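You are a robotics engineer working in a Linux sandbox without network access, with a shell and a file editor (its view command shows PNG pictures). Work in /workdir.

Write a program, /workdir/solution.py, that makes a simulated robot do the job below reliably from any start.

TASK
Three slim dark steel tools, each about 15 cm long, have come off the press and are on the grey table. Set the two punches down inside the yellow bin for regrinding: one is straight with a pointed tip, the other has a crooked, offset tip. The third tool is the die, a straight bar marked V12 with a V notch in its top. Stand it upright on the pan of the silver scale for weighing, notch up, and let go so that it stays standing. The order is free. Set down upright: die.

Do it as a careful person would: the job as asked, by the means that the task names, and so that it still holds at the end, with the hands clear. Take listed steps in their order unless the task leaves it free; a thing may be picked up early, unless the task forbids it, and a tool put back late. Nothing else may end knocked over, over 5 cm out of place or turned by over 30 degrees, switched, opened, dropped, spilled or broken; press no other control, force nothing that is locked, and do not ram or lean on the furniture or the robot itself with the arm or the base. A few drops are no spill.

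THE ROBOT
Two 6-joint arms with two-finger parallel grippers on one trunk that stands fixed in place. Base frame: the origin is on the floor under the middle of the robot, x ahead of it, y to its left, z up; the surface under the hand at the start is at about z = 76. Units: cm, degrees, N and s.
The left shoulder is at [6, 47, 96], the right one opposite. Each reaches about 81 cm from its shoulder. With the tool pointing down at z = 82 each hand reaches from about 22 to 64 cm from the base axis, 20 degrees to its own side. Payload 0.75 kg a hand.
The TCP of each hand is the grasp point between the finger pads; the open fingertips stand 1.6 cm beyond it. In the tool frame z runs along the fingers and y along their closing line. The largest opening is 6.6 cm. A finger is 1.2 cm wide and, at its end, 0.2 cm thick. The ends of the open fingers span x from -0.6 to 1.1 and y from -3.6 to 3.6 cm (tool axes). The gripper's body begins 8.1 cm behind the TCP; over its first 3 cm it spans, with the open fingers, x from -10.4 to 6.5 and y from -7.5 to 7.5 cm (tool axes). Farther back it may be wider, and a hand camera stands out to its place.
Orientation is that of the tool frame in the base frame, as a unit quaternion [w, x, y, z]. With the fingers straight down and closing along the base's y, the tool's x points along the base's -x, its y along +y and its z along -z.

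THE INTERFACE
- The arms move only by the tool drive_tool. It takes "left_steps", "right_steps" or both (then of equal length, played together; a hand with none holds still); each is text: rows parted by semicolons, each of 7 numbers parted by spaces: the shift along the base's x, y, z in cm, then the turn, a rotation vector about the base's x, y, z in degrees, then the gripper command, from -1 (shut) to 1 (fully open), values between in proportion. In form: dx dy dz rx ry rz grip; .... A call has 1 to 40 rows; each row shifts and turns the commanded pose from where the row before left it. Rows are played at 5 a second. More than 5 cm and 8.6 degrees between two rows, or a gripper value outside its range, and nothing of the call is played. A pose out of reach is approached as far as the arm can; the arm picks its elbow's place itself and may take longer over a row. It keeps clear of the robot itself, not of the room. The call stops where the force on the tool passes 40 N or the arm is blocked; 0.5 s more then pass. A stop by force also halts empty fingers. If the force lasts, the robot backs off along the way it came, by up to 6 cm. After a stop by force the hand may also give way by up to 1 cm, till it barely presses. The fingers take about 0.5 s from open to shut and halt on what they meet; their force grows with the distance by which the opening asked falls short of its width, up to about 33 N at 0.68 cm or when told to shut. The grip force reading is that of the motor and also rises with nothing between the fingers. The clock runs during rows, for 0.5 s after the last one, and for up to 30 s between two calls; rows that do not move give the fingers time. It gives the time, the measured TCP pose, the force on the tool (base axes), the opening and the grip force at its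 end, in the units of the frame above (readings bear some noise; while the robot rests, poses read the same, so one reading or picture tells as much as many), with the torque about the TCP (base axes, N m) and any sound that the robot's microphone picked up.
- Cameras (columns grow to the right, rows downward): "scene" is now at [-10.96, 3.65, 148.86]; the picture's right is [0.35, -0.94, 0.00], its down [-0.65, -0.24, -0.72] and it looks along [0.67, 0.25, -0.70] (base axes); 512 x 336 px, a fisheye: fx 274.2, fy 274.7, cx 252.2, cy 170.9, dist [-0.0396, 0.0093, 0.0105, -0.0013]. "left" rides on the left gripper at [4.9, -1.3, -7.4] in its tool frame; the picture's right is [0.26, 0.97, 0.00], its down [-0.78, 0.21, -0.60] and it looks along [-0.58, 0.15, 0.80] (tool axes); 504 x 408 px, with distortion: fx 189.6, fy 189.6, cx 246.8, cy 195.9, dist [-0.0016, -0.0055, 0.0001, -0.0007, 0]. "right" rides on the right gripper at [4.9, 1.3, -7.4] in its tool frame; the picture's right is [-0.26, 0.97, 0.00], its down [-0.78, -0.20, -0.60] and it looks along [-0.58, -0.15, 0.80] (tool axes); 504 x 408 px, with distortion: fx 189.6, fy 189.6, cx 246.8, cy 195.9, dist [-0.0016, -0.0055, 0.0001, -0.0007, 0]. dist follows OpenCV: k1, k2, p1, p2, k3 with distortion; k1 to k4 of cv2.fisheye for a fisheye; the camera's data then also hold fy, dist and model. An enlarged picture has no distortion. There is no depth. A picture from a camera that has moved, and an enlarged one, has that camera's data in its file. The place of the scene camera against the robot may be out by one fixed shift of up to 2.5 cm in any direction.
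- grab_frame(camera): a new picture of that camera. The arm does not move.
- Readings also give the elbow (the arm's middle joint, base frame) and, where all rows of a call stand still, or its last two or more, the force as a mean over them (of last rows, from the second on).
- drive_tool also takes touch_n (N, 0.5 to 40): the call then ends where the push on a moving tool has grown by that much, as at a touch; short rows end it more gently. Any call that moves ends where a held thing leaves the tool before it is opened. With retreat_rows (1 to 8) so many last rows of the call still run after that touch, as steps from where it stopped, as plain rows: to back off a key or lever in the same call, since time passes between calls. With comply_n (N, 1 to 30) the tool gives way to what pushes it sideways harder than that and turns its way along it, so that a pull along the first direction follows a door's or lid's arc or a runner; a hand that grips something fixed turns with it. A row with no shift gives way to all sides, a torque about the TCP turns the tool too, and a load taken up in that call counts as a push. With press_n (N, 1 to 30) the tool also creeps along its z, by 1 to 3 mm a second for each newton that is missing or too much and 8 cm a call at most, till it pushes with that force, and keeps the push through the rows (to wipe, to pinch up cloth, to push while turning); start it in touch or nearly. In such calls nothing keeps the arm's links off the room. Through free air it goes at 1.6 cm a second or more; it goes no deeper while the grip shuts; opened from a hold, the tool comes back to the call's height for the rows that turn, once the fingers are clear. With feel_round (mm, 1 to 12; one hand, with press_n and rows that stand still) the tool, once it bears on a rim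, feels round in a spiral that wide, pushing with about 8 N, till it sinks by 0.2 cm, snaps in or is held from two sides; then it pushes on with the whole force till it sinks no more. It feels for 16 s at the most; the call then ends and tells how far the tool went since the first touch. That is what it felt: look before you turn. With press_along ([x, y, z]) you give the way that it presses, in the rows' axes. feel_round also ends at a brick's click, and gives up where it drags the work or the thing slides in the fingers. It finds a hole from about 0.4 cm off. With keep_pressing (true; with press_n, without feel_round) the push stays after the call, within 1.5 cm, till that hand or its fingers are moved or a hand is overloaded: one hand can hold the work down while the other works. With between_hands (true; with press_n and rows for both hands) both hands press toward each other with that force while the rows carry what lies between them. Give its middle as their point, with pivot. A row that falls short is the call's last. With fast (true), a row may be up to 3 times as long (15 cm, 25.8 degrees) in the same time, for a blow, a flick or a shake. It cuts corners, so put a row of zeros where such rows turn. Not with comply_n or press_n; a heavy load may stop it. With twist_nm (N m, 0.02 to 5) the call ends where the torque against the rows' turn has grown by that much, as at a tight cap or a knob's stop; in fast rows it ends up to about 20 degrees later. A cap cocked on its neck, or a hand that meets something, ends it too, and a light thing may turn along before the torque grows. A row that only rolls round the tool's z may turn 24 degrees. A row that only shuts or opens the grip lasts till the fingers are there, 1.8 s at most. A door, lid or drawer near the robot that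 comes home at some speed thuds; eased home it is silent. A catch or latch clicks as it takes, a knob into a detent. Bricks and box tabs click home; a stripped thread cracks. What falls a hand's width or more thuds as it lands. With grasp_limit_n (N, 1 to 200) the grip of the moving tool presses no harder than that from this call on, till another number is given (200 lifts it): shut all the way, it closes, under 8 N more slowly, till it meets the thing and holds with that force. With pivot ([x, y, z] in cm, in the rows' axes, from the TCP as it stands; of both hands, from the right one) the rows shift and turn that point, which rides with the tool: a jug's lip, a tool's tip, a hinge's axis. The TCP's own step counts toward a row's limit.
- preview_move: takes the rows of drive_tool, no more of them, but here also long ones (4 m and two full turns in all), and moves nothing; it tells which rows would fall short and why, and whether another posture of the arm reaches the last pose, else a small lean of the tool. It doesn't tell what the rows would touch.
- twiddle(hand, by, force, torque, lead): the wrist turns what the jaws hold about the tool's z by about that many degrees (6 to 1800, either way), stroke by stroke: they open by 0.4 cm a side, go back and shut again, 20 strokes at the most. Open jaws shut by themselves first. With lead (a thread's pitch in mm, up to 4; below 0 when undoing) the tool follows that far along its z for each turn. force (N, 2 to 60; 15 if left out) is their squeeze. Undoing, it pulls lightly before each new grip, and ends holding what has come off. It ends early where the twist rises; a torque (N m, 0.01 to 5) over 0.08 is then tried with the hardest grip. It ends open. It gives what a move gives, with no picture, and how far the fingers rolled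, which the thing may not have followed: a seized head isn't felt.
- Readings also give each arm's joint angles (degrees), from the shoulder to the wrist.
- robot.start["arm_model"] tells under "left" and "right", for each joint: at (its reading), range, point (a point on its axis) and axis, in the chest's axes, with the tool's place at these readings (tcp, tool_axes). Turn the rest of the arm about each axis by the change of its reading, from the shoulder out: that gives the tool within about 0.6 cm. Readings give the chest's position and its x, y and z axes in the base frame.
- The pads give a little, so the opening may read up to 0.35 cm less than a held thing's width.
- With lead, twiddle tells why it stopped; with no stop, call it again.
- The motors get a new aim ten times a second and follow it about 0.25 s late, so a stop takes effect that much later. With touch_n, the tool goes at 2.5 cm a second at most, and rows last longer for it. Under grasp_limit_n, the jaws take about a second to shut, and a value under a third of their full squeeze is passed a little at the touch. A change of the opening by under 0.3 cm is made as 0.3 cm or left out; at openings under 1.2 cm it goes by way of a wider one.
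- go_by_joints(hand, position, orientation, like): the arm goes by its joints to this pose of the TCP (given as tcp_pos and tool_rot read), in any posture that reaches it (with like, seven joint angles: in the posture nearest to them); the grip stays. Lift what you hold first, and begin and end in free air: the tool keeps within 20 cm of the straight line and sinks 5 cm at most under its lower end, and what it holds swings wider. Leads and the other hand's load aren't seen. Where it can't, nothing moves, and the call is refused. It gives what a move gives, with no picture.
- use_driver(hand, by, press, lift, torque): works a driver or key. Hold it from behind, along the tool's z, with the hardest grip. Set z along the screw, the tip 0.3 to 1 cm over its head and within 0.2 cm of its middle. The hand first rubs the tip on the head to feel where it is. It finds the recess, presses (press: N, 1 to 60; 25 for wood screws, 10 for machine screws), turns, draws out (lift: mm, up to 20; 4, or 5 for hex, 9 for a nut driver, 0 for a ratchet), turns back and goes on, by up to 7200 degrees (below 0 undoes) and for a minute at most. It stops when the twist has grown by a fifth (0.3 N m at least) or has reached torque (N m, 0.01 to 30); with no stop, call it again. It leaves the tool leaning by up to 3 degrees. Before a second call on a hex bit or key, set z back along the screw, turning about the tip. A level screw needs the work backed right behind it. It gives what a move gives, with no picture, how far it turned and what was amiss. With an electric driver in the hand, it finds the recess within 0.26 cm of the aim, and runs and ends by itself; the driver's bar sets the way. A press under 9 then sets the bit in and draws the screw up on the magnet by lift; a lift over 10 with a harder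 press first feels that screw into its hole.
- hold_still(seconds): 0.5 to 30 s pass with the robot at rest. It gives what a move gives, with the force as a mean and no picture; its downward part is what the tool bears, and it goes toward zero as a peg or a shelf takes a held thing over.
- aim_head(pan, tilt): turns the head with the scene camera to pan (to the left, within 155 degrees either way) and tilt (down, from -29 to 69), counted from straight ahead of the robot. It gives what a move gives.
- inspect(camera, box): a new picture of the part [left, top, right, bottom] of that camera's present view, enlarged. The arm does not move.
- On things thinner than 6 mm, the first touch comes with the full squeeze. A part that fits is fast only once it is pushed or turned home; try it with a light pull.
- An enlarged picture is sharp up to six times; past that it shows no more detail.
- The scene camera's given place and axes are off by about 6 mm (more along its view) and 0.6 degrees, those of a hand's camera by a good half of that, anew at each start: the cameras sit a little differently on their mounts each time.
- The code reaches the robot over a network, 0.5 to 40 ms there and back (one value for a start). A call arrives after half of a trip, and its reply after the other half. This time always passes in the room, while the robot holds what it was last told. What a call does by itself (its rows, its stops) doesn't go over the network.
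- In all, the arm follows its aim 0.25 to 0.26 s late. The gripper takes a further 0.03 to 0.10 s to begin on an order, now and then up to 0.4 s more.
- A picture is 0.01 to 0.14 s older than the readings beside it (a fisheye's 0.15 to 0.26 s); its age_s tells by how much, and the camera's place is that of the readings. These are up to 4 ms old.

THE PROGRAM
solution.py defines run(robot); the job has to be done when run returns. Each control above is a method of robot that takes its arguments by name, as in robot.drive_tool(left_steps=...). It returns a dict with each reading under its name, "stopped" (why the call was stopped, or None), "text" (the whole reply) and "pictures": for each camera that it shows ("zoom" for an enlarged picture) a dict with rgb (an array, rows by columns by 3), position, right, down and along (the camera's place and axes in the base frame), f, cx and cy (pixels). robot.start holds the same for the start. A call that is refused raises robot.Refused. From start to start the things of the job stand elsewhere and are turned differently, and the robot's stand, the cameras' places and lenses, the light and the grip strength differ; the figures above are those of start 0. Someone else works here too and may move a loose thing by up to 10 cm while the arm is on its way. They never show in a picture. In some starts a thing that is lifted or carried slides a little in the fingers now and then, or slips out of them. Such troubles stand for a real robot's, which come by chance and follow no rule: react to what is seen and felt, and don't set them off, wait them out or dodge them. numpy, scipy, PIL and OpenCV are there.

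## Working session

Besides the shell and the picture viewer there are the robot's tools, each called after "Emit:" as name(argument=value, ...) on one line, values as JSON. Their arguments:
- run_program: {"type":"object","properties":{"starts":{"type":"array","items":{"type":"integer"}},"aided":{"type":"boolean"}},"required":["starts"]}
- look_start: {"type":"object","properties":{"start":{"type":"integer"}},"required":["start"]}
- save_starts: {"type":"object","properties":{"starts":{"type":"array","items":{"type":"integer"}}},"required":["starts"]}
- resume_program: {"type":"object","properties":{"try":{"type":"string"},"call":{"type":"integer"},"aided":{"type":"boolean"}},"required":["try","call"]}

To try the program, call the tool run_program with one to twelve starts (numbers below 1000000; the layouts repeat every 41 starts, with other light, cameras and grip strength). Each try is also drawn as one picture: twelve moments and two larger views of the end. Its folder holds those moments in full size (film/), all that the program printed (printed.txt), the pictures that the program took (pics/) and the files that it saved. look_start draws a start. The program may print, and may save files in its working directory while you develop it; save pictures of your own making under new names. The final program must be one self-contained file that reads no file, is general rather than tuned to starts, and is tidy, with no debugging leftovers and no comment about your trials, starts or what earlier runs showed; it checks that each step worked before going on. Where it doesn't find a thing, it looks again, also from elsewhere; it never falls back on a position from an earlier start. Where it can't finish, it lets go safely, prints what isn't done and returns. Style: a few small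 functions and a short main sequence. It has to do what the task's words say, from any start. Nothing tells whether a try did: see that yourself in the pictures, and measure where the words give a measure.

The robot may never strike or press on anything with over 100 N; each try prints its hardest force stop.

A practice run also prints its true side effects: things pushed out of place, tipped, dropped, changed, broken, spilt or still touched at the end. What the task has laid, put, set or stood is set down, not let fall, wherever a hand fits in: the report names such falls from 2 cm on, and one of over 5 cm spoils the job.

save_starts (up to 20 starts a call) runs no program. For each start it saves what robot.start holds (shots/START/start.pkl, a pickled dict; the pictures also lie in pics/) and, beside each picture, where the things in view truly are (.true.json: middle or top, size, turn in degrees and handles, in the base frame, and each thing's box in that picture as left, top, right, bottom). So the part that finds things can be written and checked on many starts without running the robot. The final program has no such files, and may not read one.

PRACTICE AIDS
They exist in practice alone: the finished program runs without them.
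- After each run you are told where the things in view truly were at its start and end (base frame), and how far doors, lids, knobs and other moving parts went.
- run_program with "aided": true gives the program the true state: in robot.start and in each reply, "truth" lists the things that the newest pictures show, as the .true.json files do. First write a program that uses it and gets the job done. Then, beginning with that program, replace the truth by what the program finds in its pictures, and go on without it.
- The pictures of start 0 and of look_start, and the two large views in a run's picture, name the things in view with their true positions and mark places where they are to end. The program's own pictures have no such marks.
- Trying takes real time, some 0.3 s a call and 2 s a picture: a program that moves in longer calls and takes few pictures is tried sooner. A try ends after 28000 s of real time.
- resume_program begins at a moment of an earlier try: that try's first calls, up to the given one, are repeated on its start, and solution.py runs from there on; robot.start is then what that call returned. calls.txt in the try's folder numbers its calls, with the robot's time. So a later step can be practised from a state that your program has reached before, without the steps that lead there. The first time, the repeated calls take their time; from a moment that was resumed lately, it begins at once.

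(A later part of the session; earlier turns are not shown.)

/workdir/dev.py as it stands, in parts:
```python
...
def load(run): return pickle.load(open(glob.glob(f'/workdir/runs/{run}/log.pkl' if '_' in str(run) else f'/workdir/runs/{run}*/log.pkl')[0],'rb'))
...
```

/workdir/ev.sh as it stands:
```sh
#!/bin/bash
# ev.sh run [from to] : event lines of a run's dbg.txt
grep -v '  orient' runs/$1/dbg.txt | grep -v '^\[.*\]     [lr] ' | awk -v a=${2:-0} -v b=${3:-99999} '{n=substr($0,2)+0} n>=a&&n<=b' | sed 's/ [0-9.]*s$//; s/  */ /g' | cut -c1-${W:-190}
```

```bash
cd /workdir; for s in 56 59; do echo == $s; W=160 ./ev.sh 020_start$s | sed -n '/pick left straight/,$p' | grep -E 'DROP|TROUBLE|let_go|look_in_bin|look_at_load|>> pick' | sed 's/ at \[[^]]*\] az [-0-9]*//' | cut -c1-135; done
```

```text
== 56
[136 140.0] >> pick left straight punch 
[148 163.4] !! TROUBLE the straight punch has been moved
[148 163.4] >> pick left straight punch 
[167 184.7] DROP on purpose
[168 190.2] !! TROUBLE the straight punch left the fingers
[173 200.3] look_in_bin 0.0 shown 1.00
[189 210.2] >> pick left straight punch 
[209 243.6] !! TROUBLE the straight punch left the fingers
[215 255.0] look_in_bin 0.0 shown 1.00
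[231 264.5] >> pick left straight punch 
[258 322.4] look_at_load 0.74 0.71 [0.7, 0.58] straight punch lean 51.6 low 93.09 | TRUE [38.7, 13.0, 98.7] yaw 163.0 tilt 129 low 93
[264 327.2] look_at_load 0.71 0.62 [0.68, 0.57] straight punch lean 51.3 low 79.65 | TRUE [40.3, 11.9, 85.1] yaw 169.0 tilt 129 low 7
[269 332.5] look_at_load 0.67 0.62 [0.66, 0.32] straight punch lean 65.6 low 76.68 | TRUE [39.7, 12.7, 80.3] yaw 169.0 tilt 115 low 7
[269 332.5] >> let_go left 
[278 350.2] look_in_bin 29.25 shown 1.00
[278 350.2] >> pick left offset punch 
[297 380.1] DROP on purpose
[298 385.8] !! TROUBLE the offset punch left the fingers
[303 394.3] look_in_bin 29.5 shown 1.00
[319 404.0] >> pick left offset punch 
[339 440.9] !! TROUBLE the offset punch left the fingers
[344 450.6] look_in_bin 29.25 shown 1.00
[360 460.0] >> pick left offset punch 
[381 499.0] !! TROUBLE the offset punch left the fingers
[386 509.0] look_in_bin 29.25 shown 1.00
[402 518.4] >> pick left offset punch 
[428 569.4] look_at_load 0.55 0.54 [0.31, 0.7] offset punch lean 60.1 low 95.51 | TRUE [38.3, 12.2, 99.1] yaw -176.0 tilt 127 low 94
[434 574.8] look_at_load 0.64 0.61 [0.6, 0.47] offset punch lean 34.8 low 78.52 | TRUE [39.8, 12.4, 85.1] yaw -177.0 tilt 144 low 78
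[439 580.4] look_at_load 0.59 0.57 [0.41, 0.69] offset punch lean 51.2 low 76.06 | TRUE [36.7, 13.2, 81.4] yaw 180.0 tilt 126 low 76
[439 580.4] >> let_go left 
[448 597.4] look_in_bin 53.5 shown 1.00
== 59
[129 135.4] >> pick left straight punch 
[149 169.0] DROP on purpose
[150 173.1] !! TROUBLE the straight punch left the fingers
[155 180.8] look_in_bin 0.0 shown 0.98
[171 192.8] >> pick left straight punch 
[198 251.9] look_at_load 0.52 0.51 [0.35, 0.56] straight punch lean 72.0 low 93.95 | TRUE [36.7, 10.9, 98.7] yaw -95.0 tilt 110 low 
[204 257.1] look_at_load 0.80 0.62 [0.73, 0.71] straight punch lean 71.3 low 80.77 | TRUE [34.5, 12.1, 83.9] yaw -81.0 tilt 108 low 8
[209 261.8] look_at_load 0.71 0.57 [0.64, 0.58] straight punch lean 70.8 low 76.49 | TRUE [35.2, 11.6, 79.7] yaw -94.0 tilt 109 low 7
[209 261.8] >> let_go left 
[217 273.5] look_in_bin 28.25 shown 1.00
[217 273.5] >> pick right offset punch 
[238 315.9] DROP on purpose
[239 321.3] !! TROUBLE the offset punch left the fingers
[246 338.3] look_in_bin 30.25 shown 1.00
[263 350.7] >> pick right offset punch 
[289 403.1] look_at_load 0.43 0.40 [0.28, 0.41] offset punch lean 6.2 low 88.29 ax [-2.2 5.8] | TRUE [41.0, 11.4, 95.8] yaw -101.0 ti
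[297 410.6] look_at_load 0.75 0.72 [0.61, 0.69] offset punch lean 19.4 low 78.72 ax [ 3.1 18.8] | TRUE [37.6, 5.5, 86.4] yaw -106.0 ti
[298 415.0] !! TROUBLE the offset punch left the fingers
[306 437.6] look_in_bin 56.75 shown 1.00
```

```bash
cd /workdir; for r in runs/020*; do echo ${r#runs/020_} $(grep -o "drops.*" $r/dbg.txt | tr -d "{}'[]") '| TCP z after drop:' $(grep -A1 'DROP on' $r/dbg.txt | grep -oP ' at \[[^\]]*\]' | awk '{print $NF}' | tr -d ']' | tr '\n' ' '); done; grep -v orient runs/020_start59/dbg.txt | awk '{n=substr($0,2)+0} n>=279&&n<=299' | sed 's/ [0-9.]*s$//; s/  */ /g' | cut -c1-200; python3 - <<'E'
import pickle
L=pickle.load(open('runs/020_start59/log.pkl','rb'))
print(L[298][2]['text'][:500]); print([(t['centre'],t['tilt']) for t in L[298][2]['truth'] if t['name']=='offset punch'])
E
```

```text
start48 drops die: 7, straight punch: 5, offset punch: 6 | TCP z after drop: 96.8 91.9 93.7
start51 drops die: 10, straight punch: 9, offset punch: 8 | TCP z after drop: 97.4 97.6 95.1
start56 drops die: 4, straight punch: 11, offset punch: 12 | TCP z after drop: 96.9 101.9 102.3
start59 drops die: 10, straight punch: 5, offset punch: 10 | TCP z after drop: 96.7 91.8 99.8
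start62 drops die: 8, straight punch: 6, offset punch: 9 | TCP z after drop: 97.4 89.2 97.1
start68 drops die: 10, straight punch: 8, offset punch: 10 | TCP z after drop: 97.8 96.5 99.5
start73 drops die: 8, straight punch: 10, offset punch: 6 | TCP z after drop: 96.1 88.9 93.7
start75 drops die: 9, straight punch: 12, offset punch: 9 | TCP z after drop: 96.7 101.2 97.3
[281 383.8] look_at True 0.66 [0.66, 0.71] offset punch at [36.7 -5.6 76.7] az -63 lean 90.0 low 76.00 | TRUE [36.2, -5.8, 76.7] yaw -125.0 tilt 90 low 76.0 [ 0. -0. 0.1 -1.6 0.7 0. ]
[282 386.0] r 3 d [0. 0. 0. 0. 0. 0.] at [39.2 -8.2 77.9] q [ 84. 24. 51. -91.] F [ 0. -1. 1.] w 1.76 32.8 
[283 388.1] r 8 d [0. 0. 5.5 0. 0. 0. ] at [38.7 -8.7 81.1] q [ 83. 22. 57. -87.] F [ 1. 1. -14.] w 1.76 33.0 
[283 388.1] >> lay_in_bin right
[284 397.2] r 40 d [ -4.5 11.5 19.8 13.3 14.3 -83.6] at [ 34.9 3.5 102.9] q [51. 7. 76. 26.] F [-15. -22. -12.] w 1.76 33.2 
[285 403.1] r 27 d [ 4.2 7.4 0. 14.4 73.2 -104.1] at [ 39.5 10.9 100.4] q [ 45. 15. 55. 150.] F [15. 21. 1.] w 1.76 32.8 
[289 403.1] look_at_load 0.43 0.40 [0.28, 0.41] offset punch at [40.7 11.5 95.8] az 163 lean 6.2 low 88.29 ax [-2.2 5.8] | TRUE [41.0, 11.4, 95.8] yaw -101.0 tilt 12 low 88.1 [ 0.1 -0.3 -0.6 0.1 0.3 0
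[290 407.9] r 13 d [-3.1 -5.2 -8.3 -4.6 3. -5.4] at [36. 5.5 94.7] q [ 76. 12. 39. 154.] F [3. 5. 2.] w 1.76 32.8 
[291 409.7] r 6 d [ 0.3 0.2 -2.5 -1. 1.3 -0.1] at [36.1 5.6 92.6] q [ 77. 14. 37. 152.] F [-0. 0. 2.] w 1.76 33.1 
[292 410.6] r 2 d [ 0.2 0.1 -0.8 -0.9 0.3 -0.3] at [36.2 5.5 91.2] q [ 77. 13. 37. 153.] F [-12. -18. -4.] w 1.76 33.2 
[297 410.6] look_at_load 0.75 0.72 [0.61, 0.69] offset punch at [37.5 6.2 86. ] az 167 lean 19.4 low 78.72 ax [ 3.1 18.8] | TRUE [37.6, 5.5, 86.4] yaw -106.0 tilt 19 low 79.0 [ 0.1 0.1 -0.4 -1. 1.6 0.
[298 415.0] r 24 d [ 1.6 4.9 -4.3 4.8 -3.1 -3.2] at [36.1 4.8 87.8] q [ 86. 13. 23. 154.] F [2. 5. 0.] w 0.0 25.5 STOP stopped in row 8 (right hand): the held thing left the tool; the commanded pose i
[298 415.0] !! TROUBLE the offset punch left the fingers
[298 415.0] >> punch_in_bin offset punch
[299 423.6] r 40 d [-10.4 -38.4 18.6 -12.4 -22.7 140.9] at [ 25.9 -33.2 107.3] q [108. 2. 96. -2.] F [4. 3. 1.] w 0.0 26.0 
time_s: 415.0
left_tcp_pos: [30.67, 47.79, 106.84]
left_tool_rot: [-0.02, 0.022, 1.0, 0.007]
left_ft_force: [2.0, -1.4, 0.9]
left_torque: [-0.04, 0.21, 0.03]
left_grip_width: 6.59
left_grip_force: 0.0
left_joint angles: [-1.2, -19.7, 0.0, 108.7, -0.8, 93.3, -3.8]
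left_elbow: [1.49, 46.91, 126.19]
right_tcp_pos: [36.14, 4.75, 87.82]
right_tool_rot: [-0.164, 0.757, 0.562, 0.29]
right_ft_force: [2.2, 4.8, 0.0]
right_torque: [-0.32, 0.21, 0.02]
right_grip_width: 0.0
right_grip_force: 25.5
right_join
[([40.0, 9.3, 77.1], 90)]
```

```bash
cd /workdir && cat mk.sh && wc -l src/*.py && ls
```

```text
#!/bin/bash
# mk.sh exp.py : experiment on top of src p1..p3 ; mk.sh dev : whole program with logging ; mk.sh final
cd /workdir
case $1 in
 final) cat src/p*.py > solution.py;;
 dev) cat src/p*.py devwrap.py > solution.py; [ -n "$2" ] && echo "_TEST=$2" >> solution.py;;
 *) cat src/p[123]*.py exp_common.py $1 devwrap.py > solution.py;;
esac
python3 -c "import ast;ast.parse(open('solution.py').read())"
   69 src/p1_geometry.py
   73 src/p2_shapes.py
  204 src/p3_vision.py
  191 src/p4_arm.py
  250 src/p5_cell.py
  130 src/p6_plans.py
  236 src/p7_job.py
 1153 total
dev.py
devwrap.py
e1.py
e2.py
e3.py
edit.py
ev.sh
exp_common.py
lib0.py
mk.sh
mont.py
ortho.py
pics
rep.py
rr.sh
runs
shots
solution.py
src
start0
t1.py
t10.py
t11.py
t12.py
t13.py
t14.py
t15.py
t16.py
t17.py
t18.py
t19.py
t2.py
t20.py
t21.py
t22.py
t23.py
t24.py
t25.py
t26.py
t27.py
t28.py
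t3.py
t4.py
t5.py
t6.py
t7.py
t8.py
t9.py
t_overlay.py
tab.py
v
```

```bash
cd /workdir && cat src/p7_job.py
```

```text
# ---------------------------------------------------------------- the job

ATTEMPTS = 8
SAFE_LEAN, SLANT = 2.2, 40


def confirm(cell, arm, thing, limit):
    """Measures the thing anew, and makes sure that it is within that distance of where it was."""
    before = thing.pose
    if not cell.look_at(thing, arm):
        raise Trouble(f'the {thing.name} is not where it was')
    change = step_between(before, thing.pose)
    if norm(change[:3]) > limit or norm(change[3:]) > 15:
        raise Trouble(f'the {thing.name} has been moved')


def pick(cell, arm, thing, tool, opening):
    """Closes in on the thing in stages, looking at it between them, then grips and lifts it."""
    grasp = inverse(thing.pose) @ tool
    cell.other(arm).park()
    arm.grip(opening)
    arm.travel(arm.within_reach(backed_off(tool, thing, 12)))
    for back, limit in ((4.5, 3.0), (0 if thing.stands else 1.8, 1.5)):
        confirm(cell, arm, thing, limit)
        target = backed_off(thing.pose @ grasp, thing, back)
        if not arm.follow([backed_off(target, thing, 0.3)], back / 8 + 0.5):
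            raise Trouble(f'the hand was stopped on its way to the {thing.name}')
        arm.settle(target, 0.3 + back / 10)
    if not thing.stands:
        arm.feel_down(target[2, 3] - back - 0.7)
        confirm(cell, arm, thing, 2.0)
    arm.grip(0)
    if not 1 < arm.width < 4.5:
        raise Trouble(f'the fingers missed the {thing.name}')
    arm.load, arm.taken_at = thing, arm.pose
    arm.follow([stepped(arm.pose, 5.5 * UP)], 0.7)
    return arm


def let_go(arm, opening, way_out):
    """Opens the fingers and draws back. Where the thing has come to rest is left to the next look."""
    arm.load.pose = None
    arm.grip(opening)
    arm.follow([way_out], 1.0)


def above(arm, tool):
    return arm.within_reach(pose([*tool[:2, 3], TRAVEL_HEIGHT], turn_of(tool)))


def take_punch(cell, punch):
    """Picks the punch up with the arm and the grasp that can lay it lowest in the bin."""
    tools = grasps(punch)
    toward_long_part = (unit(punch.middle - tools[:, :3, 3]) * tools[:, :3, 2]).sum(1)
    options = [(cost, arm, tool) for arm in cell.arms for cost, tool in
               zip(grasp_cost(cell, arm, punch, tools, LYING_OPENING) + 5 * excess(0.45, toward_long_part), tools)]
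    options = [option for option in sorted(options, key=lambda option: option[0]) if option[0] < HOPELESS]
    if not options:
        punch.pose = None
        raise Trouble(f'no hand can get at the {punch.name}')
    best = np.inf, None, None
    for cost, arm, tool in options[:16]:
        if cost + 4.5 < best[0]:
            total = cost + plan_laying(cell, arm, punch, inverse(tool) @ punch.pose)[0]
            best = min(best, (total, arm, tool), key=lambda option: option[0])
    return pick(cell, best[1], punch, best[2], LYING_OPENING)


def lay_in_bin(cell, arm):
    """Lowers the punch till its long end lies on the bin's floor, and on as far as the hand fits; then lets go."""
    punch = arm.load
    tool = plan_laying(cell, arm, punch, arm.held)[1]
    arm.travel(above(arm, tool))
    cell.look_at_load(arm)
    _, tool, touch, _ = plan_laying(cell, arm, punch, arm.held, near=tool, freedom=0.8)
    arm.travel(stepped(touch, 3.5 * UP))
    arm.settle(stepped(touch, 3 * UP), 0.5)
    cell.look_at_load(arm)
    _, tool, touch, eased = plan_laying(cell, arm, punch, arm.held, near=tool, freedom=0.25)
    arm.follow([touch, tool], 0.4)
    punch.pose = arm.pose @ eased
    cell.look_at_load(arm)
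    corners, atop_other_punch = apply(inverse(cell.bin.pose), punch.corners), BIN_FLOOR + 2 * HALF_THICK
    if corners[:, 2].min() > atop_other_punch + 0.9 or (abs(corners[:, :2]) > BIN_HALF + 0.5).any():
        raise Trouble(f'the {punch.name} is not down in the bin')
    let_go(arm, RELEASE_OPENING, stepped(arm.pose, 4 * UP))
    arm.travel(above(arm, arm.pose))


def punch_in_bin(cell, punch):
    """Looks down into the bin, again if its floor is not all in view; tells if it holds more steel than before."""
    before, arm = len(cell.covered), cell.left
    cell.other(arm).park()
    arm.grip(WIDE_OPEN)
    for _ in range(3):
        arm.travel(arm.within_reach(plan_bin_view(cell, arm)))
        if cell.look_in_bin(arm) > 0.97:
            break
    return (len(cell.covered) - before) * SPOT ** 2 > 6


def slant(held):
    """The angle between the fingers and the long axis of a held die."""
    return np.degrees(np.arctan2(-held[..., 0, 0], -held[..., 2, 0]))


def take_die(cell, die):
    """Picks the die up by its top, so that the right hand can stand it on the pan."""
    arm, tools = cell.right, grasps(die)
    costs, holds = grasp_cost(cell, arm, die, tools, WIDE_OPEN), inverse(tools) @ die.pose
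    if costs.min() > HOPELESS:
        die.pose = None
        raise Trouble('no hand can get at the die')
    if die.stands:
        costs += 0.7 * abs(holds[:, 1, 1]) + [plan_standing(arm, held, cell.pan)[0] for held in holds]
        return pick(cell, arm, die, tools[costs.argmin()], WIDE_OPEN)
    pick(cell, arm, die, tools[np.argmin(costs + 0.03 * abs(slant(holds) - 90))], WIDE_OPEN)
    cell.look_at_load(arm)
    return arm


def swing_plumb(cell, arm):
    """Eases the grip over the table till the die hangs in the fingers as if it had been taken standing."""
    pitch = SLANT
    for _ in range(4):
        if abs(slant(arm.held) - SLANT) < 15:
            return
        hanging = swung(arm.held, pitch - slant(arm.held))
        arm.travel(plan_standing(arm, hanging, cell.pan + (-26, -10, 2.5))[1])
        for limit in (9, 200):
            arm.drive(np.zeros((8, 6)), grasp_limit_n=limit)
        arm.load.pose = arm.pose @ hanging
        cell.look_at_load(arm)
        pitch = np.clip(pitch + SLANT - slant(arm.held), 10, 65)


def carry_to_pan(cell, arm, helper):
    """Holds the die over the pan, and brings the free hand's camera to where it sees both from the side."""
    target = stepped(plan_standing(arm, arm.held, cell.pan)[1], 5 * UP)
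    arm.travel(target, target[2, 3])
    toward = unit((cell.pan - helper.shoulder) * (1, 1, 0))
    helper.grip(WIDE_OPEN)
    helper.travel(tool_pose(cell.pan - 25 * toward + 24 * UP, bearing(toward), 40))
    cell.orient(helper)


def stand_on_pan(cell, arm):
    """Lowers the die step by step, righting it by sight, and lets go once it stands plumb on its foot."""
    die, helper = arm.load, cell.other(arm)
    swing_plumb(cell, arm)
    carry_to_pan(cell, arm, helper)
    for step in range(12):
        if cell.look_at_load(arm, helper) < 0.7 * SEEN:
            raise Trouble('the die is not seen in the fingers')
        gap, lean = die.corners[:, 2].min() - cell.pan[2], np.degrees(np.arccos(min(die.pose[2, 0], 1)))
        down = gap < 0.3 + 0.1 * excess(step, 4)
        if lean > 12 or abs(die.middle - cell.pan)[:2].max() > 5.5:
            swing_plumb(cell, arm)
            carry_to_pan(cell, arm, helper)
        elif down and lean < SAFE_LEAN:
            arm.follow([stepped(arm.pose, -max(gap + 0.1, 0) * UP)], 0.2)
            return let_go(arm, WIDE_OPEN, arm.pose @ pose([0, 0, -11]))
        elif gap < 0.3:
            arm.follow([stepped(arm.pose, 5.5 * UP)], 0.5)
        else:
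            # Turning about the wrist spares shoulder and elbow, whose friction swallows any small step back.
            wrist = arm.wrist(arm.pose) + arm.shoulder
            turn = pose(wrist, unit(np.cross(die.pose[:3, 0], UP)) * lean) @ pose(-wrist)
            wanted = gap - min(3, gap / 2 + 0.6) if lean < SAFE_LEAN else max(gap - 3, min(gap, 1.2))
            sink = apply(turn, die.corners)[:, 2].min() - cell.pan[2] - wanted
            arm.follow([stepped(turn @ arm.pose, -0.4 * sink * UP), stepped(turn @ arm.pose, -sink * UP)], 0.3)
    raise Trouble('the die does not come plumb')


def die_on_pan(cell, die):
    """Tells if the cameras show the die standing on the pan."""
    return cell.seek(die) and die.stands and abs(die.middle - cell.pan)[:2].max() < 7


def put_back(arm):
    """Sets the held thing down, where it was taken if the arm gets there."""
    with suppress(Trouble):
        arm.travel(stepped(arm.taken_at, 4 * UP))
    if arm.load:
        arm.follow([stepped(arm.pose, (TABLE - 1 - arm.load.corners[:, 2].min()) * UP)], 0.2, touch_n=12)
        let_go(arm, WIDE_OPEN, arm.pose @ pose([0, 0, -11]))


def see_through(cell, thing, take, put, is_done):
    """Takes and puts the thing till a look shows it in its place; one that is lost is sought again."""
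    for attempt in range(ATTEMPTS + 2):
        holder = next((arm for arm in cell.arms if arm.load is thing), None)
        try:
            if thing.pose is None and is_done(cell, thing):
                return True
            if attempt >= ATTEMPTS:
                if holder:
                    put_back(holder)
            elif thing.pose is not None or cell.seek(thing):
                put(cell, holder or take(cell, thing))
            else:
                print(f'the {thing.name} is nowhere to be seen')
                break
        except Trouble as trouble:
            print(trouble)
    return False


def look_round(cell):
    """Finds bin and scale, sets the cameras right by them, and finds the tools."""
    cell.back_away()
    cell.survey(*cell.landmarks)
    for landmark in cell.landmarks:
        if landmark.pose is None and not cell.scout(landmark):
            raise Trouble(f'the {landmark.name} is nowhere to be seen')
    cell.survey(cell.die, *cell.punches)


def run(robot):
    cell = Cell(robot)
    done = dict.fromkeys([cell.die, *cell.punches], False)
    try:
        look_round(cell)
        see_through(cell, cell.die, take_die, stand_on_pan, die_on_pan)
        for punch in cell.punches:
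            done[punch] = see_through(cell, punch, take_punch, lay_in_bin, punch_in_bin)
        cell.die.pose = None  # It has to be standing still at the end, so it is looked at anew.
        done[cell.die] = see_through(cell, cell.die, take_die, stand_on_pan, die_on_pan)
        cell.back_away()
    except Trouble as trouble:
        print(trouble)
    for thing in done:
        if not done[thing]:
            print(f'Not done: the {thing.name} is not seen in its place.')
```

```bash
cd /workdir && cat src/p1_geometry.py src/p2_shapes.py src/p4_arm.py
```

```text
"""Stands the V12 die on the scale's pan, notch up, and lays the two punches in the yellow bin.

Things are found by fitting the edges of their shapes to the pictures. The same fit, on bin and scale, shows how the
cameras and the soft arms truly stand. Each step is checked, and a thing that is moved or lost is sought again.
"""
from contextlib import suppress
from functools import cache, partial
from itertools import compress, product

import cv2
import numpy as np
from scipy.spatial import ConvexHull
from scipy.spatial.transform import Rotation

TABLE = 76.0
UP = np.array([0.0, 0.0, 1.0])


# ---------------------------------------------------------------- poses (4 x 4 matrices, cm and degrees)

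def pose(at=(0, 0, 0), turn=(0, 0, 0)):
    """The pose at a place, turned by a rotation or a rotation vector. Stacks of either give a stack of poses."""
    matrix = (turn if isinstance(turn, Rotation) else Rotation.from_rotvec(turn, degrees=True)).as_matrix()
    out = np.zeros(np.broadcast_shapes(np.shape(at)[:-1], matrix.shape[:-2]) + (4, 4))
    out[..., :3, :3], out[..., :3, 3], out[..., 3, 3] = matrix, at, 1
    return out


def turn_of(frame):
    return Rotation.from_matrix(frame[..., :3, :3])


def apply(frame, points):
    shift = frame[:3, 3] if frame.ndim == 2 else frame[:, None, :3, 3]
    return np.asarray(points) @ frame[..., :3, :3].swapaxes(-1, -2) + shift


def inverse(frame):
    return np.linalg.inv(frame)


def step_between(start, end):
    """Shift and rotation vector, in base axes, that take one pose to the other."""
    return np.r_[end[:3, 3] - start[:3, 3], (turn_of(end) * turn_of(start).inv()).as_rotvec(degrees=True)]


def stepped(frame, step):
    step = np.r_[step, np.zeros(6 - len(step))]
    return pose(frame[:3, 3] + step[:3], Rotation.from_rotvec(step[3:], degrees=True) * turn_of(frame))


def norm(vector):
    return np.linalg.norm(vector, axis=-1)


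def unit(vector):
    return vector / np.maximum(norm(vector), 1e-9)[..., None]


def excess(value, limit):
    return np.maximum(value - limit, 0)


def bearing(vector):
    return np.degrees(np.arctan2(vector[..., 1], vector[..., 0]))


def box(xs, ys, zs):
    return np.array([(x, y, z) for x in xs for y in ys for z in zs], float)


# ---------------------------------------------------------------- shapes

class Shape:
    """Flat faces with points along their edges. `look` is 'dark', 'bright' or 'yellow' against the table."""

    def __init__(self, faces, look, spacing):
        self.faces = [np.array(face, float) for face in faces]
        self.look = look
        self.normals = np.array([unit(np.cross(f, np.roll(f, -1, 0)).sum(0)) for f in self.faces])
        self.middles = np.array([face.mean(0) for face in self.faces])
        self.corners = np.unique(np.vstack(self.faces), axis=0)
        edges = {tuple(sorted((tuple(a), tuple(b)))) for f in self.faces for a, b in zip(f, np.roll(f, -1, 0))}
        points, tangents = [], []
        for a, b in np.array(sorted(edges)):
            count = round(norm(b - a) / spacing)
            points += [a + (b - a) * (i + 0.5) / count for i in range(count)]
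            tangents += [unit(b - a)] * count
        self.points, self.tangents = np.array(points), np.array(tangents)


def prism(outline, low, high):
    """The faces of a counter-clockwise outline drawn out along z; the two caps come last."""
    sides = [[(*a, low), (*b, low), (*b, high), (*a, high)] for a, b in zip(outline, outline[1:] + outline[:1])]
    return sides + [[(*p, low) for p in outline[::-1]], [(*p, high) for p in outline]]


def mirrored(half):
    return [(x, -y) for x, y in half] + [(x, y) for x, y in half[::-1] if y]


def rounded_rectangle(half_length, half_width, radius):
    return [(np.sign(np.cos(mid)) * (half_length - radius) + radius * np.cos(mid + arc),
             np.sign(np.sin(mid)) * (half_width - radius) + radius * np.sin(mid + arc))
            for mid in np.radians([45, 135, 225, 315]) for arc in np.radians([-45, -15, 15, 45])]


def bin_faces():
    """A stacking bin with its low front at +x; each wall is seen from both sides."""
    (x, y), cut = BIN_HALF, 0.35
    rim = [(x, y - 1.2), (x, y - cut), (x - cut, y), (cut - x, y), (-x, y - cut)]
    rim += [(a, -b) for a, b in rim[::-1]]
    foot = [(a - 0.2 * np.sign(a), b - 0.2 * np.sign(b), 0) for a, b in rim]
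    faces = [[foot[i], foot[i + 1], (*rim[i + 1], BIN_HEIGHT), (*rim[i], BIN_HEIGHT)] for i in range(len(rim) - 1)]
    faces += [[foot[-1], foot[0], (*rim[0], BIN_FRONT), (*rim[-1], BIN_FRONT)], foot[::-1]]
    return faces + [face[::-1] for face in faces]


def on_edge(a, b):
    """The stance of a tool that rests on the line from a to b of its outline."""
    rolled = pose(turn=[90, 0, 0]) @ pose(turn=-bearing(np.subtract(b, a)) * UP)
    return pose(-apply(rolled, [*a, 0])[2] * UP) @ rolled


BIN_HALF, BIN_HEIGHT, BIN_FRONT, BIN_FLOOR = np.array([11.75, 7.5]), 12.5, 6.5, 0.4
SCALE_HALF, PAN_HEIGHT, HALF_THICK = np.array([11, 8.5]), 1.8, 0.75
# The tools' x runs from the tang to the tip or the notch, their z through the thickness.
STRAIGHT = Shape(prism(mirrored([(-7.8, 1), (-6.85, 1), (-6.85, .5), (-5, .5), (-5, 1.4), (-2.4, 1.4), (-2.05, 1.1),
                                 (5.4, 1.1), (7.8, 0)]), -HALF_THICK, HALF_THICK), 'dark', 0.5)
OFFSET = Shape(prism([(-7.5, -1.2), (-7.1, -1.2), (-7.1, -1), (-5.25, -1), (-5.25, -1.9), (-.25, -1.9), (1.95, .1),
                      (4.55, .1), (7, -.85), (7.5, -.55), (4.75, 1.9), (.55, 1.9), (0, .9), (-5.25, .9), (-5.25, 0),
                      (-7.1, 0), (-7.1, .2), (-7.5, .2)], -HALF_THICK, HALF_THICK), 'dark', 0.5)
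DIE = Shape(prism(mirrored([(-7.5, .65), (-5.5, .65), (-5.5, 2), (-2.5, 2), (-1.5, 1.7), (7.5, 1.7), (7.5, .6),
                            (6.9, 0)]), -HALF_THICK, HALF_THICK), 'dark', 0.5)
SCALE = Shape(prism(rounded_rectangle(*SCALE_HALF, 2.0), PAN_HEIGHT - 0.5, PAN_HEIGHT), 'bright', 0.7)
BIN = Shape(bin_faces(), 'yellow', 1.0)

FLAT, FLIPPED = pose([0, 0, HALF_THICK]), pose([0, 0, HALF_THICK], [180, 0, 0])
UPRIGHT = pose([0, 0, 7.5], [0, -90, 0])
STRAIGHT_STANCES = FLAT, on_edge((-2.4, -1.4), (5.4, -1.1))
OFFSET_STANCES = FLAT, FLIPPED, on_edge((.55, 1.9), (-5.25, .9)), on_edge((-5.25, -1.9), (-.25, -1.9))
DIE_STANCES = UPRIGHT, FLAT, on_edge((-2.5, -2), (7.5, -1.7))


# ---------------------------------------------------------------- the arms

DOWN = pose(turn=[0, 180, 0])
ARM_LENGTH, EASY_REACH, HAND_LENGTH = 60.6, 54.5, 20.0
WIDE_OPEN, LYING_OPENING, RELEASE_OPENING = 6.6, 5.4, 3.6
TRAVEL_HEIGHT = TABLE + 25
FINGER = np.array([(x, y, z) for x, thickness, z in [(-.6, .3, 1.6), (1.1, .3, 1.6), (2.9, 2.2, -3.2), (2.9, 2.2, -4.5),
                                                     (-2.3, 2.4, -5), (2.2, 3, -8.1), (-2.3, 3, -8.1)]
                   for y in (0, thickness)])
PAD = np.array([0.25, 0, 0.7])


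class Trouble(Exception):
    """A step did not work; the job goes on with a new look."""


def tool_pose(at, heading, pitch=0.0, roll=0.0):
    """Fingers down with the camera looking toward `heading`, then pointed that way by `pitch` and rolled."""
    angles = np.stack(np.broadcast_arrays(heading, np.negative(pitch), roll), -1)
    return pose(at, Rotation.from_euler('ZYX', angles, degrees=True)) @ DOWN


def swung(held, angle):
    """A held thing's pose in the tool frame, once it has turned between the pads."""
    return pose(PAD, np.multiply.outer(angle, [0, 1, 0])) @ pose(-PAD) @ held


class Arm:
    """One arm. `pose` is where its tool truly is: the reading, put right by what the cameras last showed."""

    doubt = (0.6, 0.6, 0.6, 2.0, 2.0, 2.0)

    def __init__(self, robot, side):
        self.robot, self.side, self.sign = robot, side, 1 if side == 'left' else -1
        self.shoulder = np.add(robot.start['chest position'], robot.start['arm_model'][side]['point'][1])
        self.reply, self.error, self.bias = robot.start, np.eye(4), np.zeros(3)
        self.opening, self.load, self.taken_at, self.picture = WIDE_OPEN, None, None, None
        self.expected = self.read
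        self.mount = inverse(self.read) @ camera_pose(robot.start['pictures'][side])

    @property
    def read(self):
        return pose(self.reply[self.side + '_tcp_pos'],
                    Rotation.from_quat(np.roll(self.reply[self.side + '_tool_rot'], -1)))

    @property
    def pose(self):
        return self.read @ self.error

    @pose.setter
    def pose(self, frame):
        self.error = inverse(self.read) @ frame

    @property
    def width(self):
        return self.reply[self.side + '_grip_width']

    @property
    def held(self):
        return inverse(self.pose) @ self.load.pose

    def hand_parts(self, width):
        """The hand as convex parts in the tool frame: two fingers, rail, body and the two camera housings."""
        finger = FINGER + (0, width / 2, 0)
        return [finger, finger * (1, -1, 1), box((-2.6, 2.6), (-7.5, 7.5), (-10.6, -8.1)),
                box((-3, 3), (-3, 3), (-23, -10)), box((3.9, 6.3), (0, -2.5 * self.sign), (-9, -6.5)),
                box((-10.4, -5.5), (-2.3, 2.3), (-14, -9.3))]

    def parts(self):
        """Hand and links as convex parts in the base frame."""
        joint = box(*[(-3.5, 3.5)] * 3)
        shoulder, elbow, wrist = self.shoulder, self.reply[self.side + '_elbow'], self.wrist(self.pose) + self.shoulder
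        links = [np.vstack([joint + a, joint + b]) for a, b in ((shoulder, elbow), (elbow, wrist))]
        return [apply(self.pose, part) for part in self.hand_parts(self.width)] + links

    def wrist(self, tools):
        return tools[..., :3, 3] - HAND_LENGTH * tools[..., :3, 2] - self.shoulder

    def against_forearm(self, tools):
        """The tools' turn in the forearm's axes: z along it, x to its underside."""
        wrist = self.wrist(tools)
        steep = np.arccos(unit(wrist)[..., 2]) + np.arccos(np.minimum(norm(wrist) / ARM_LENGTH, 1))
        forearm = Rotation.from_euler('ZY', np.stack([bearing(wrist), np.degrees(steep)], -1), degrees=True)
        return forearm.inv() * turn_of(tools)

    def strain(self, tools):
        """How near a tool pose comes to the arm's full stretch, its joint limits or a straight wrist."""
        distance = norm(self.wrist(tools))
        roll, bend, spin = abs(self.against_forearm(tools).as_euler('ZYZ', degrees=True)).T
        return (excess(distance, EASY_REACH) ** 2 / 2 + excess(22, distance) + excess(30, bend) ** 2 / 100
                + (excess(bend, 115) + excess(roll, 120) + excess(spin, 160)) / 4)

    def within_reach(self, tool, reach=EASY_REACH):
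        """The pose, leaned out or in as far as needed to keep the elbow bent and the wrist from flipping over."""
        leans = np.outer(sorted(np.arange(-45, 60, 0.25), key=abs), unit(np.cross(tool[:3, 3] - self.shoulder, UP)))
        leaned = pose(tool[:3, 3], Rotation.from_rotvec(leans, degrees=True) * turn_of(tool))
        down, aside, _ = self.against_forearm(leaned).apply(UP).T
        stretched = excess(norm(self.wrist(leaned)), reach + 1e-6)
        return leaned[np.argmin(stretched + 20 * excess(0.25, np.maximum(down, abs(aside))))]

    def polar(self, tool):
        """Bearing and distance from the shoulder, height, and the tool's heading off that bearing, pitch and roll."""
        out = tool[:3, 3] - self.shoulder
        heading, dip, roll = turn_of(tool @ DOWN).as_euler('ZYX', degrees=True)
        spin = (heading - bearing(out) + 180) % 360 - 180
        return np.array([bearing(out), norm(out[:2]), tool[2, 3], spin, -dip, roll])

    def from_polar(self, azimuth, distance, height, spin, pitch, roll):
        at = apply(pose([*self.shoulder[:2], height], azimuth * UP), [distance, 0, 0])
        return tool_pose(at, azimuth + spin, pitch, roll)

    def drive(self, steps, **options):
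        """Plays the steps and tells if they all ran; a held thing rides along."""
        grip = 2 * self.opening / WIDE_OPEN - 1
        held = self.held if self.load else None
        for first in range(0, len(steps), 40):
            rows = ';'.join(' '.join(f'{value:.4f}' for value in (*step, grip)) for step in steps[first:first + 40])
            try:
                self.reply = self.robot.drive_tool(**{self.side + '_steps': rows}, **options)
            except self.robot.Refused as refusal:
                raise Trouble(f'a move was refused: {refusal}') from refusal
            self.picture, self.bias = None, turn_of(self.error).as_rotvec(degrees=True)
            if self.load:
                self.load.pose = self.pose @ held
                if self.width < HALF_THICK:
                    lost, self.load, lost.pose = self.load, None, None
                    raise Trouble(f'the {lost.name} left the fingers')
            if self.reply['stopped']:
                return False
        return True

    def follow(self, path, speed, **options):
        """Moves through the tool poses at `speed` cm a row. Steps count from the reading, so sag stays made up for."""
        steps = []
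        for start, end in zip([self.pose, *path], path):
            step = step_between(start, end)
            count = int(max(norm(step[:3]) / speed, norm(step[3:]) / min(3 * speed, 8))) + 1
            steps += [step / count] * count
        return self.drive(steps, **options)

    def settle(self, target, slack=0.3):
        """Takes up what the soft joints lag behind."""
        for _ in range(4):
            miss = step_between(self.pose, target)
            near = norm(miss[:3]) < slack and norm(miss[3:]) < 5 * slack
            if near or not self.follow([stepped(self.pose, 0.8 * miss)], 0.5):
                break

    def feel_down(self, height):
        """Lowers the tool to that height or to a touch near it; a stop higher up comes from friction."""
        for touch in (8, 14, 20):
            self.follow([stepped(self.pose, (height - self.pose[2, 3]) * UP)], 0.15, touch_n=touch)
            if self.pose[2, 3] < height + 1.7:
                return
        raise Trouble(f'the {self.side} hand does not get down')

    def sweep(self, stops, speed):
        """Moves through the polar stops, round the shoulder."""
        reach = max(EASY_REACH, norm(self.wrist(self.from_polar(*stops[-1]))))
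        path = []
        for start, end in zip([self.polar(self.pose), *stops], stops):
            change = abs(end - start)
            count = int(1.2 * max(norm(change[:3]) / speed, (change[0] + norm(change[3:])) / min(3 * speed, 8))) + 1
            path += [self.within_reach(self.from_polar(*at), reach) for at in np.linspace(start, end, count + 1)[1:]]
        return self.follow(path, 1.3 * speed)

    def travel(self, target, height=TRAVEL_HEIGHT):
        """Up, round at the lesser reach, and down to the target. Friction alone can stop a move, so it tries again."""
        for speed in np.array([1, 0.5, 0.3]) * (2 if self.load else 3.5):
            start, end = self.polar(self.pose), self.polar(target)
            inner, outer = sorted((start, end), key=lambda stop: stop[1])
            corner = np.r_[outer[0], inner[1:]]
            over = [np.r_[stop[:2], max(stop[2], height), stop[3:]] for stop in (start, corner, end)]
            near = norm(step_between(self.pose, target)[:2]) < 3 and abs(end - start)[3:].max() < 20
            if self.sweep([end] if near else [*over, end], speed) and norm(step_between(self.pose, target)[:3]) < 6:
                return
        raise Trouble(f'the {self.side} arm was stopped on its way')

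    def grip(self, opening):
        """Opens or shuts the fingers on the spot."""
        self.opening, self.load = opening, None
        if not any(self.drive(np.zeros((3, 6))) for _ in range(3)):
            raise Trouble(f'the {self.side} fingers were stopped')

    def park(self, aside=47, heading=0):
        """Waits on its own side, that far from the middle."""
        home = tool_pose([30, aside * self.sign, TABLE + 30], -heading * self.sign)
        if norm(step_between(self.pose, home)[:3]) > 5:
            self.travel(home)
```

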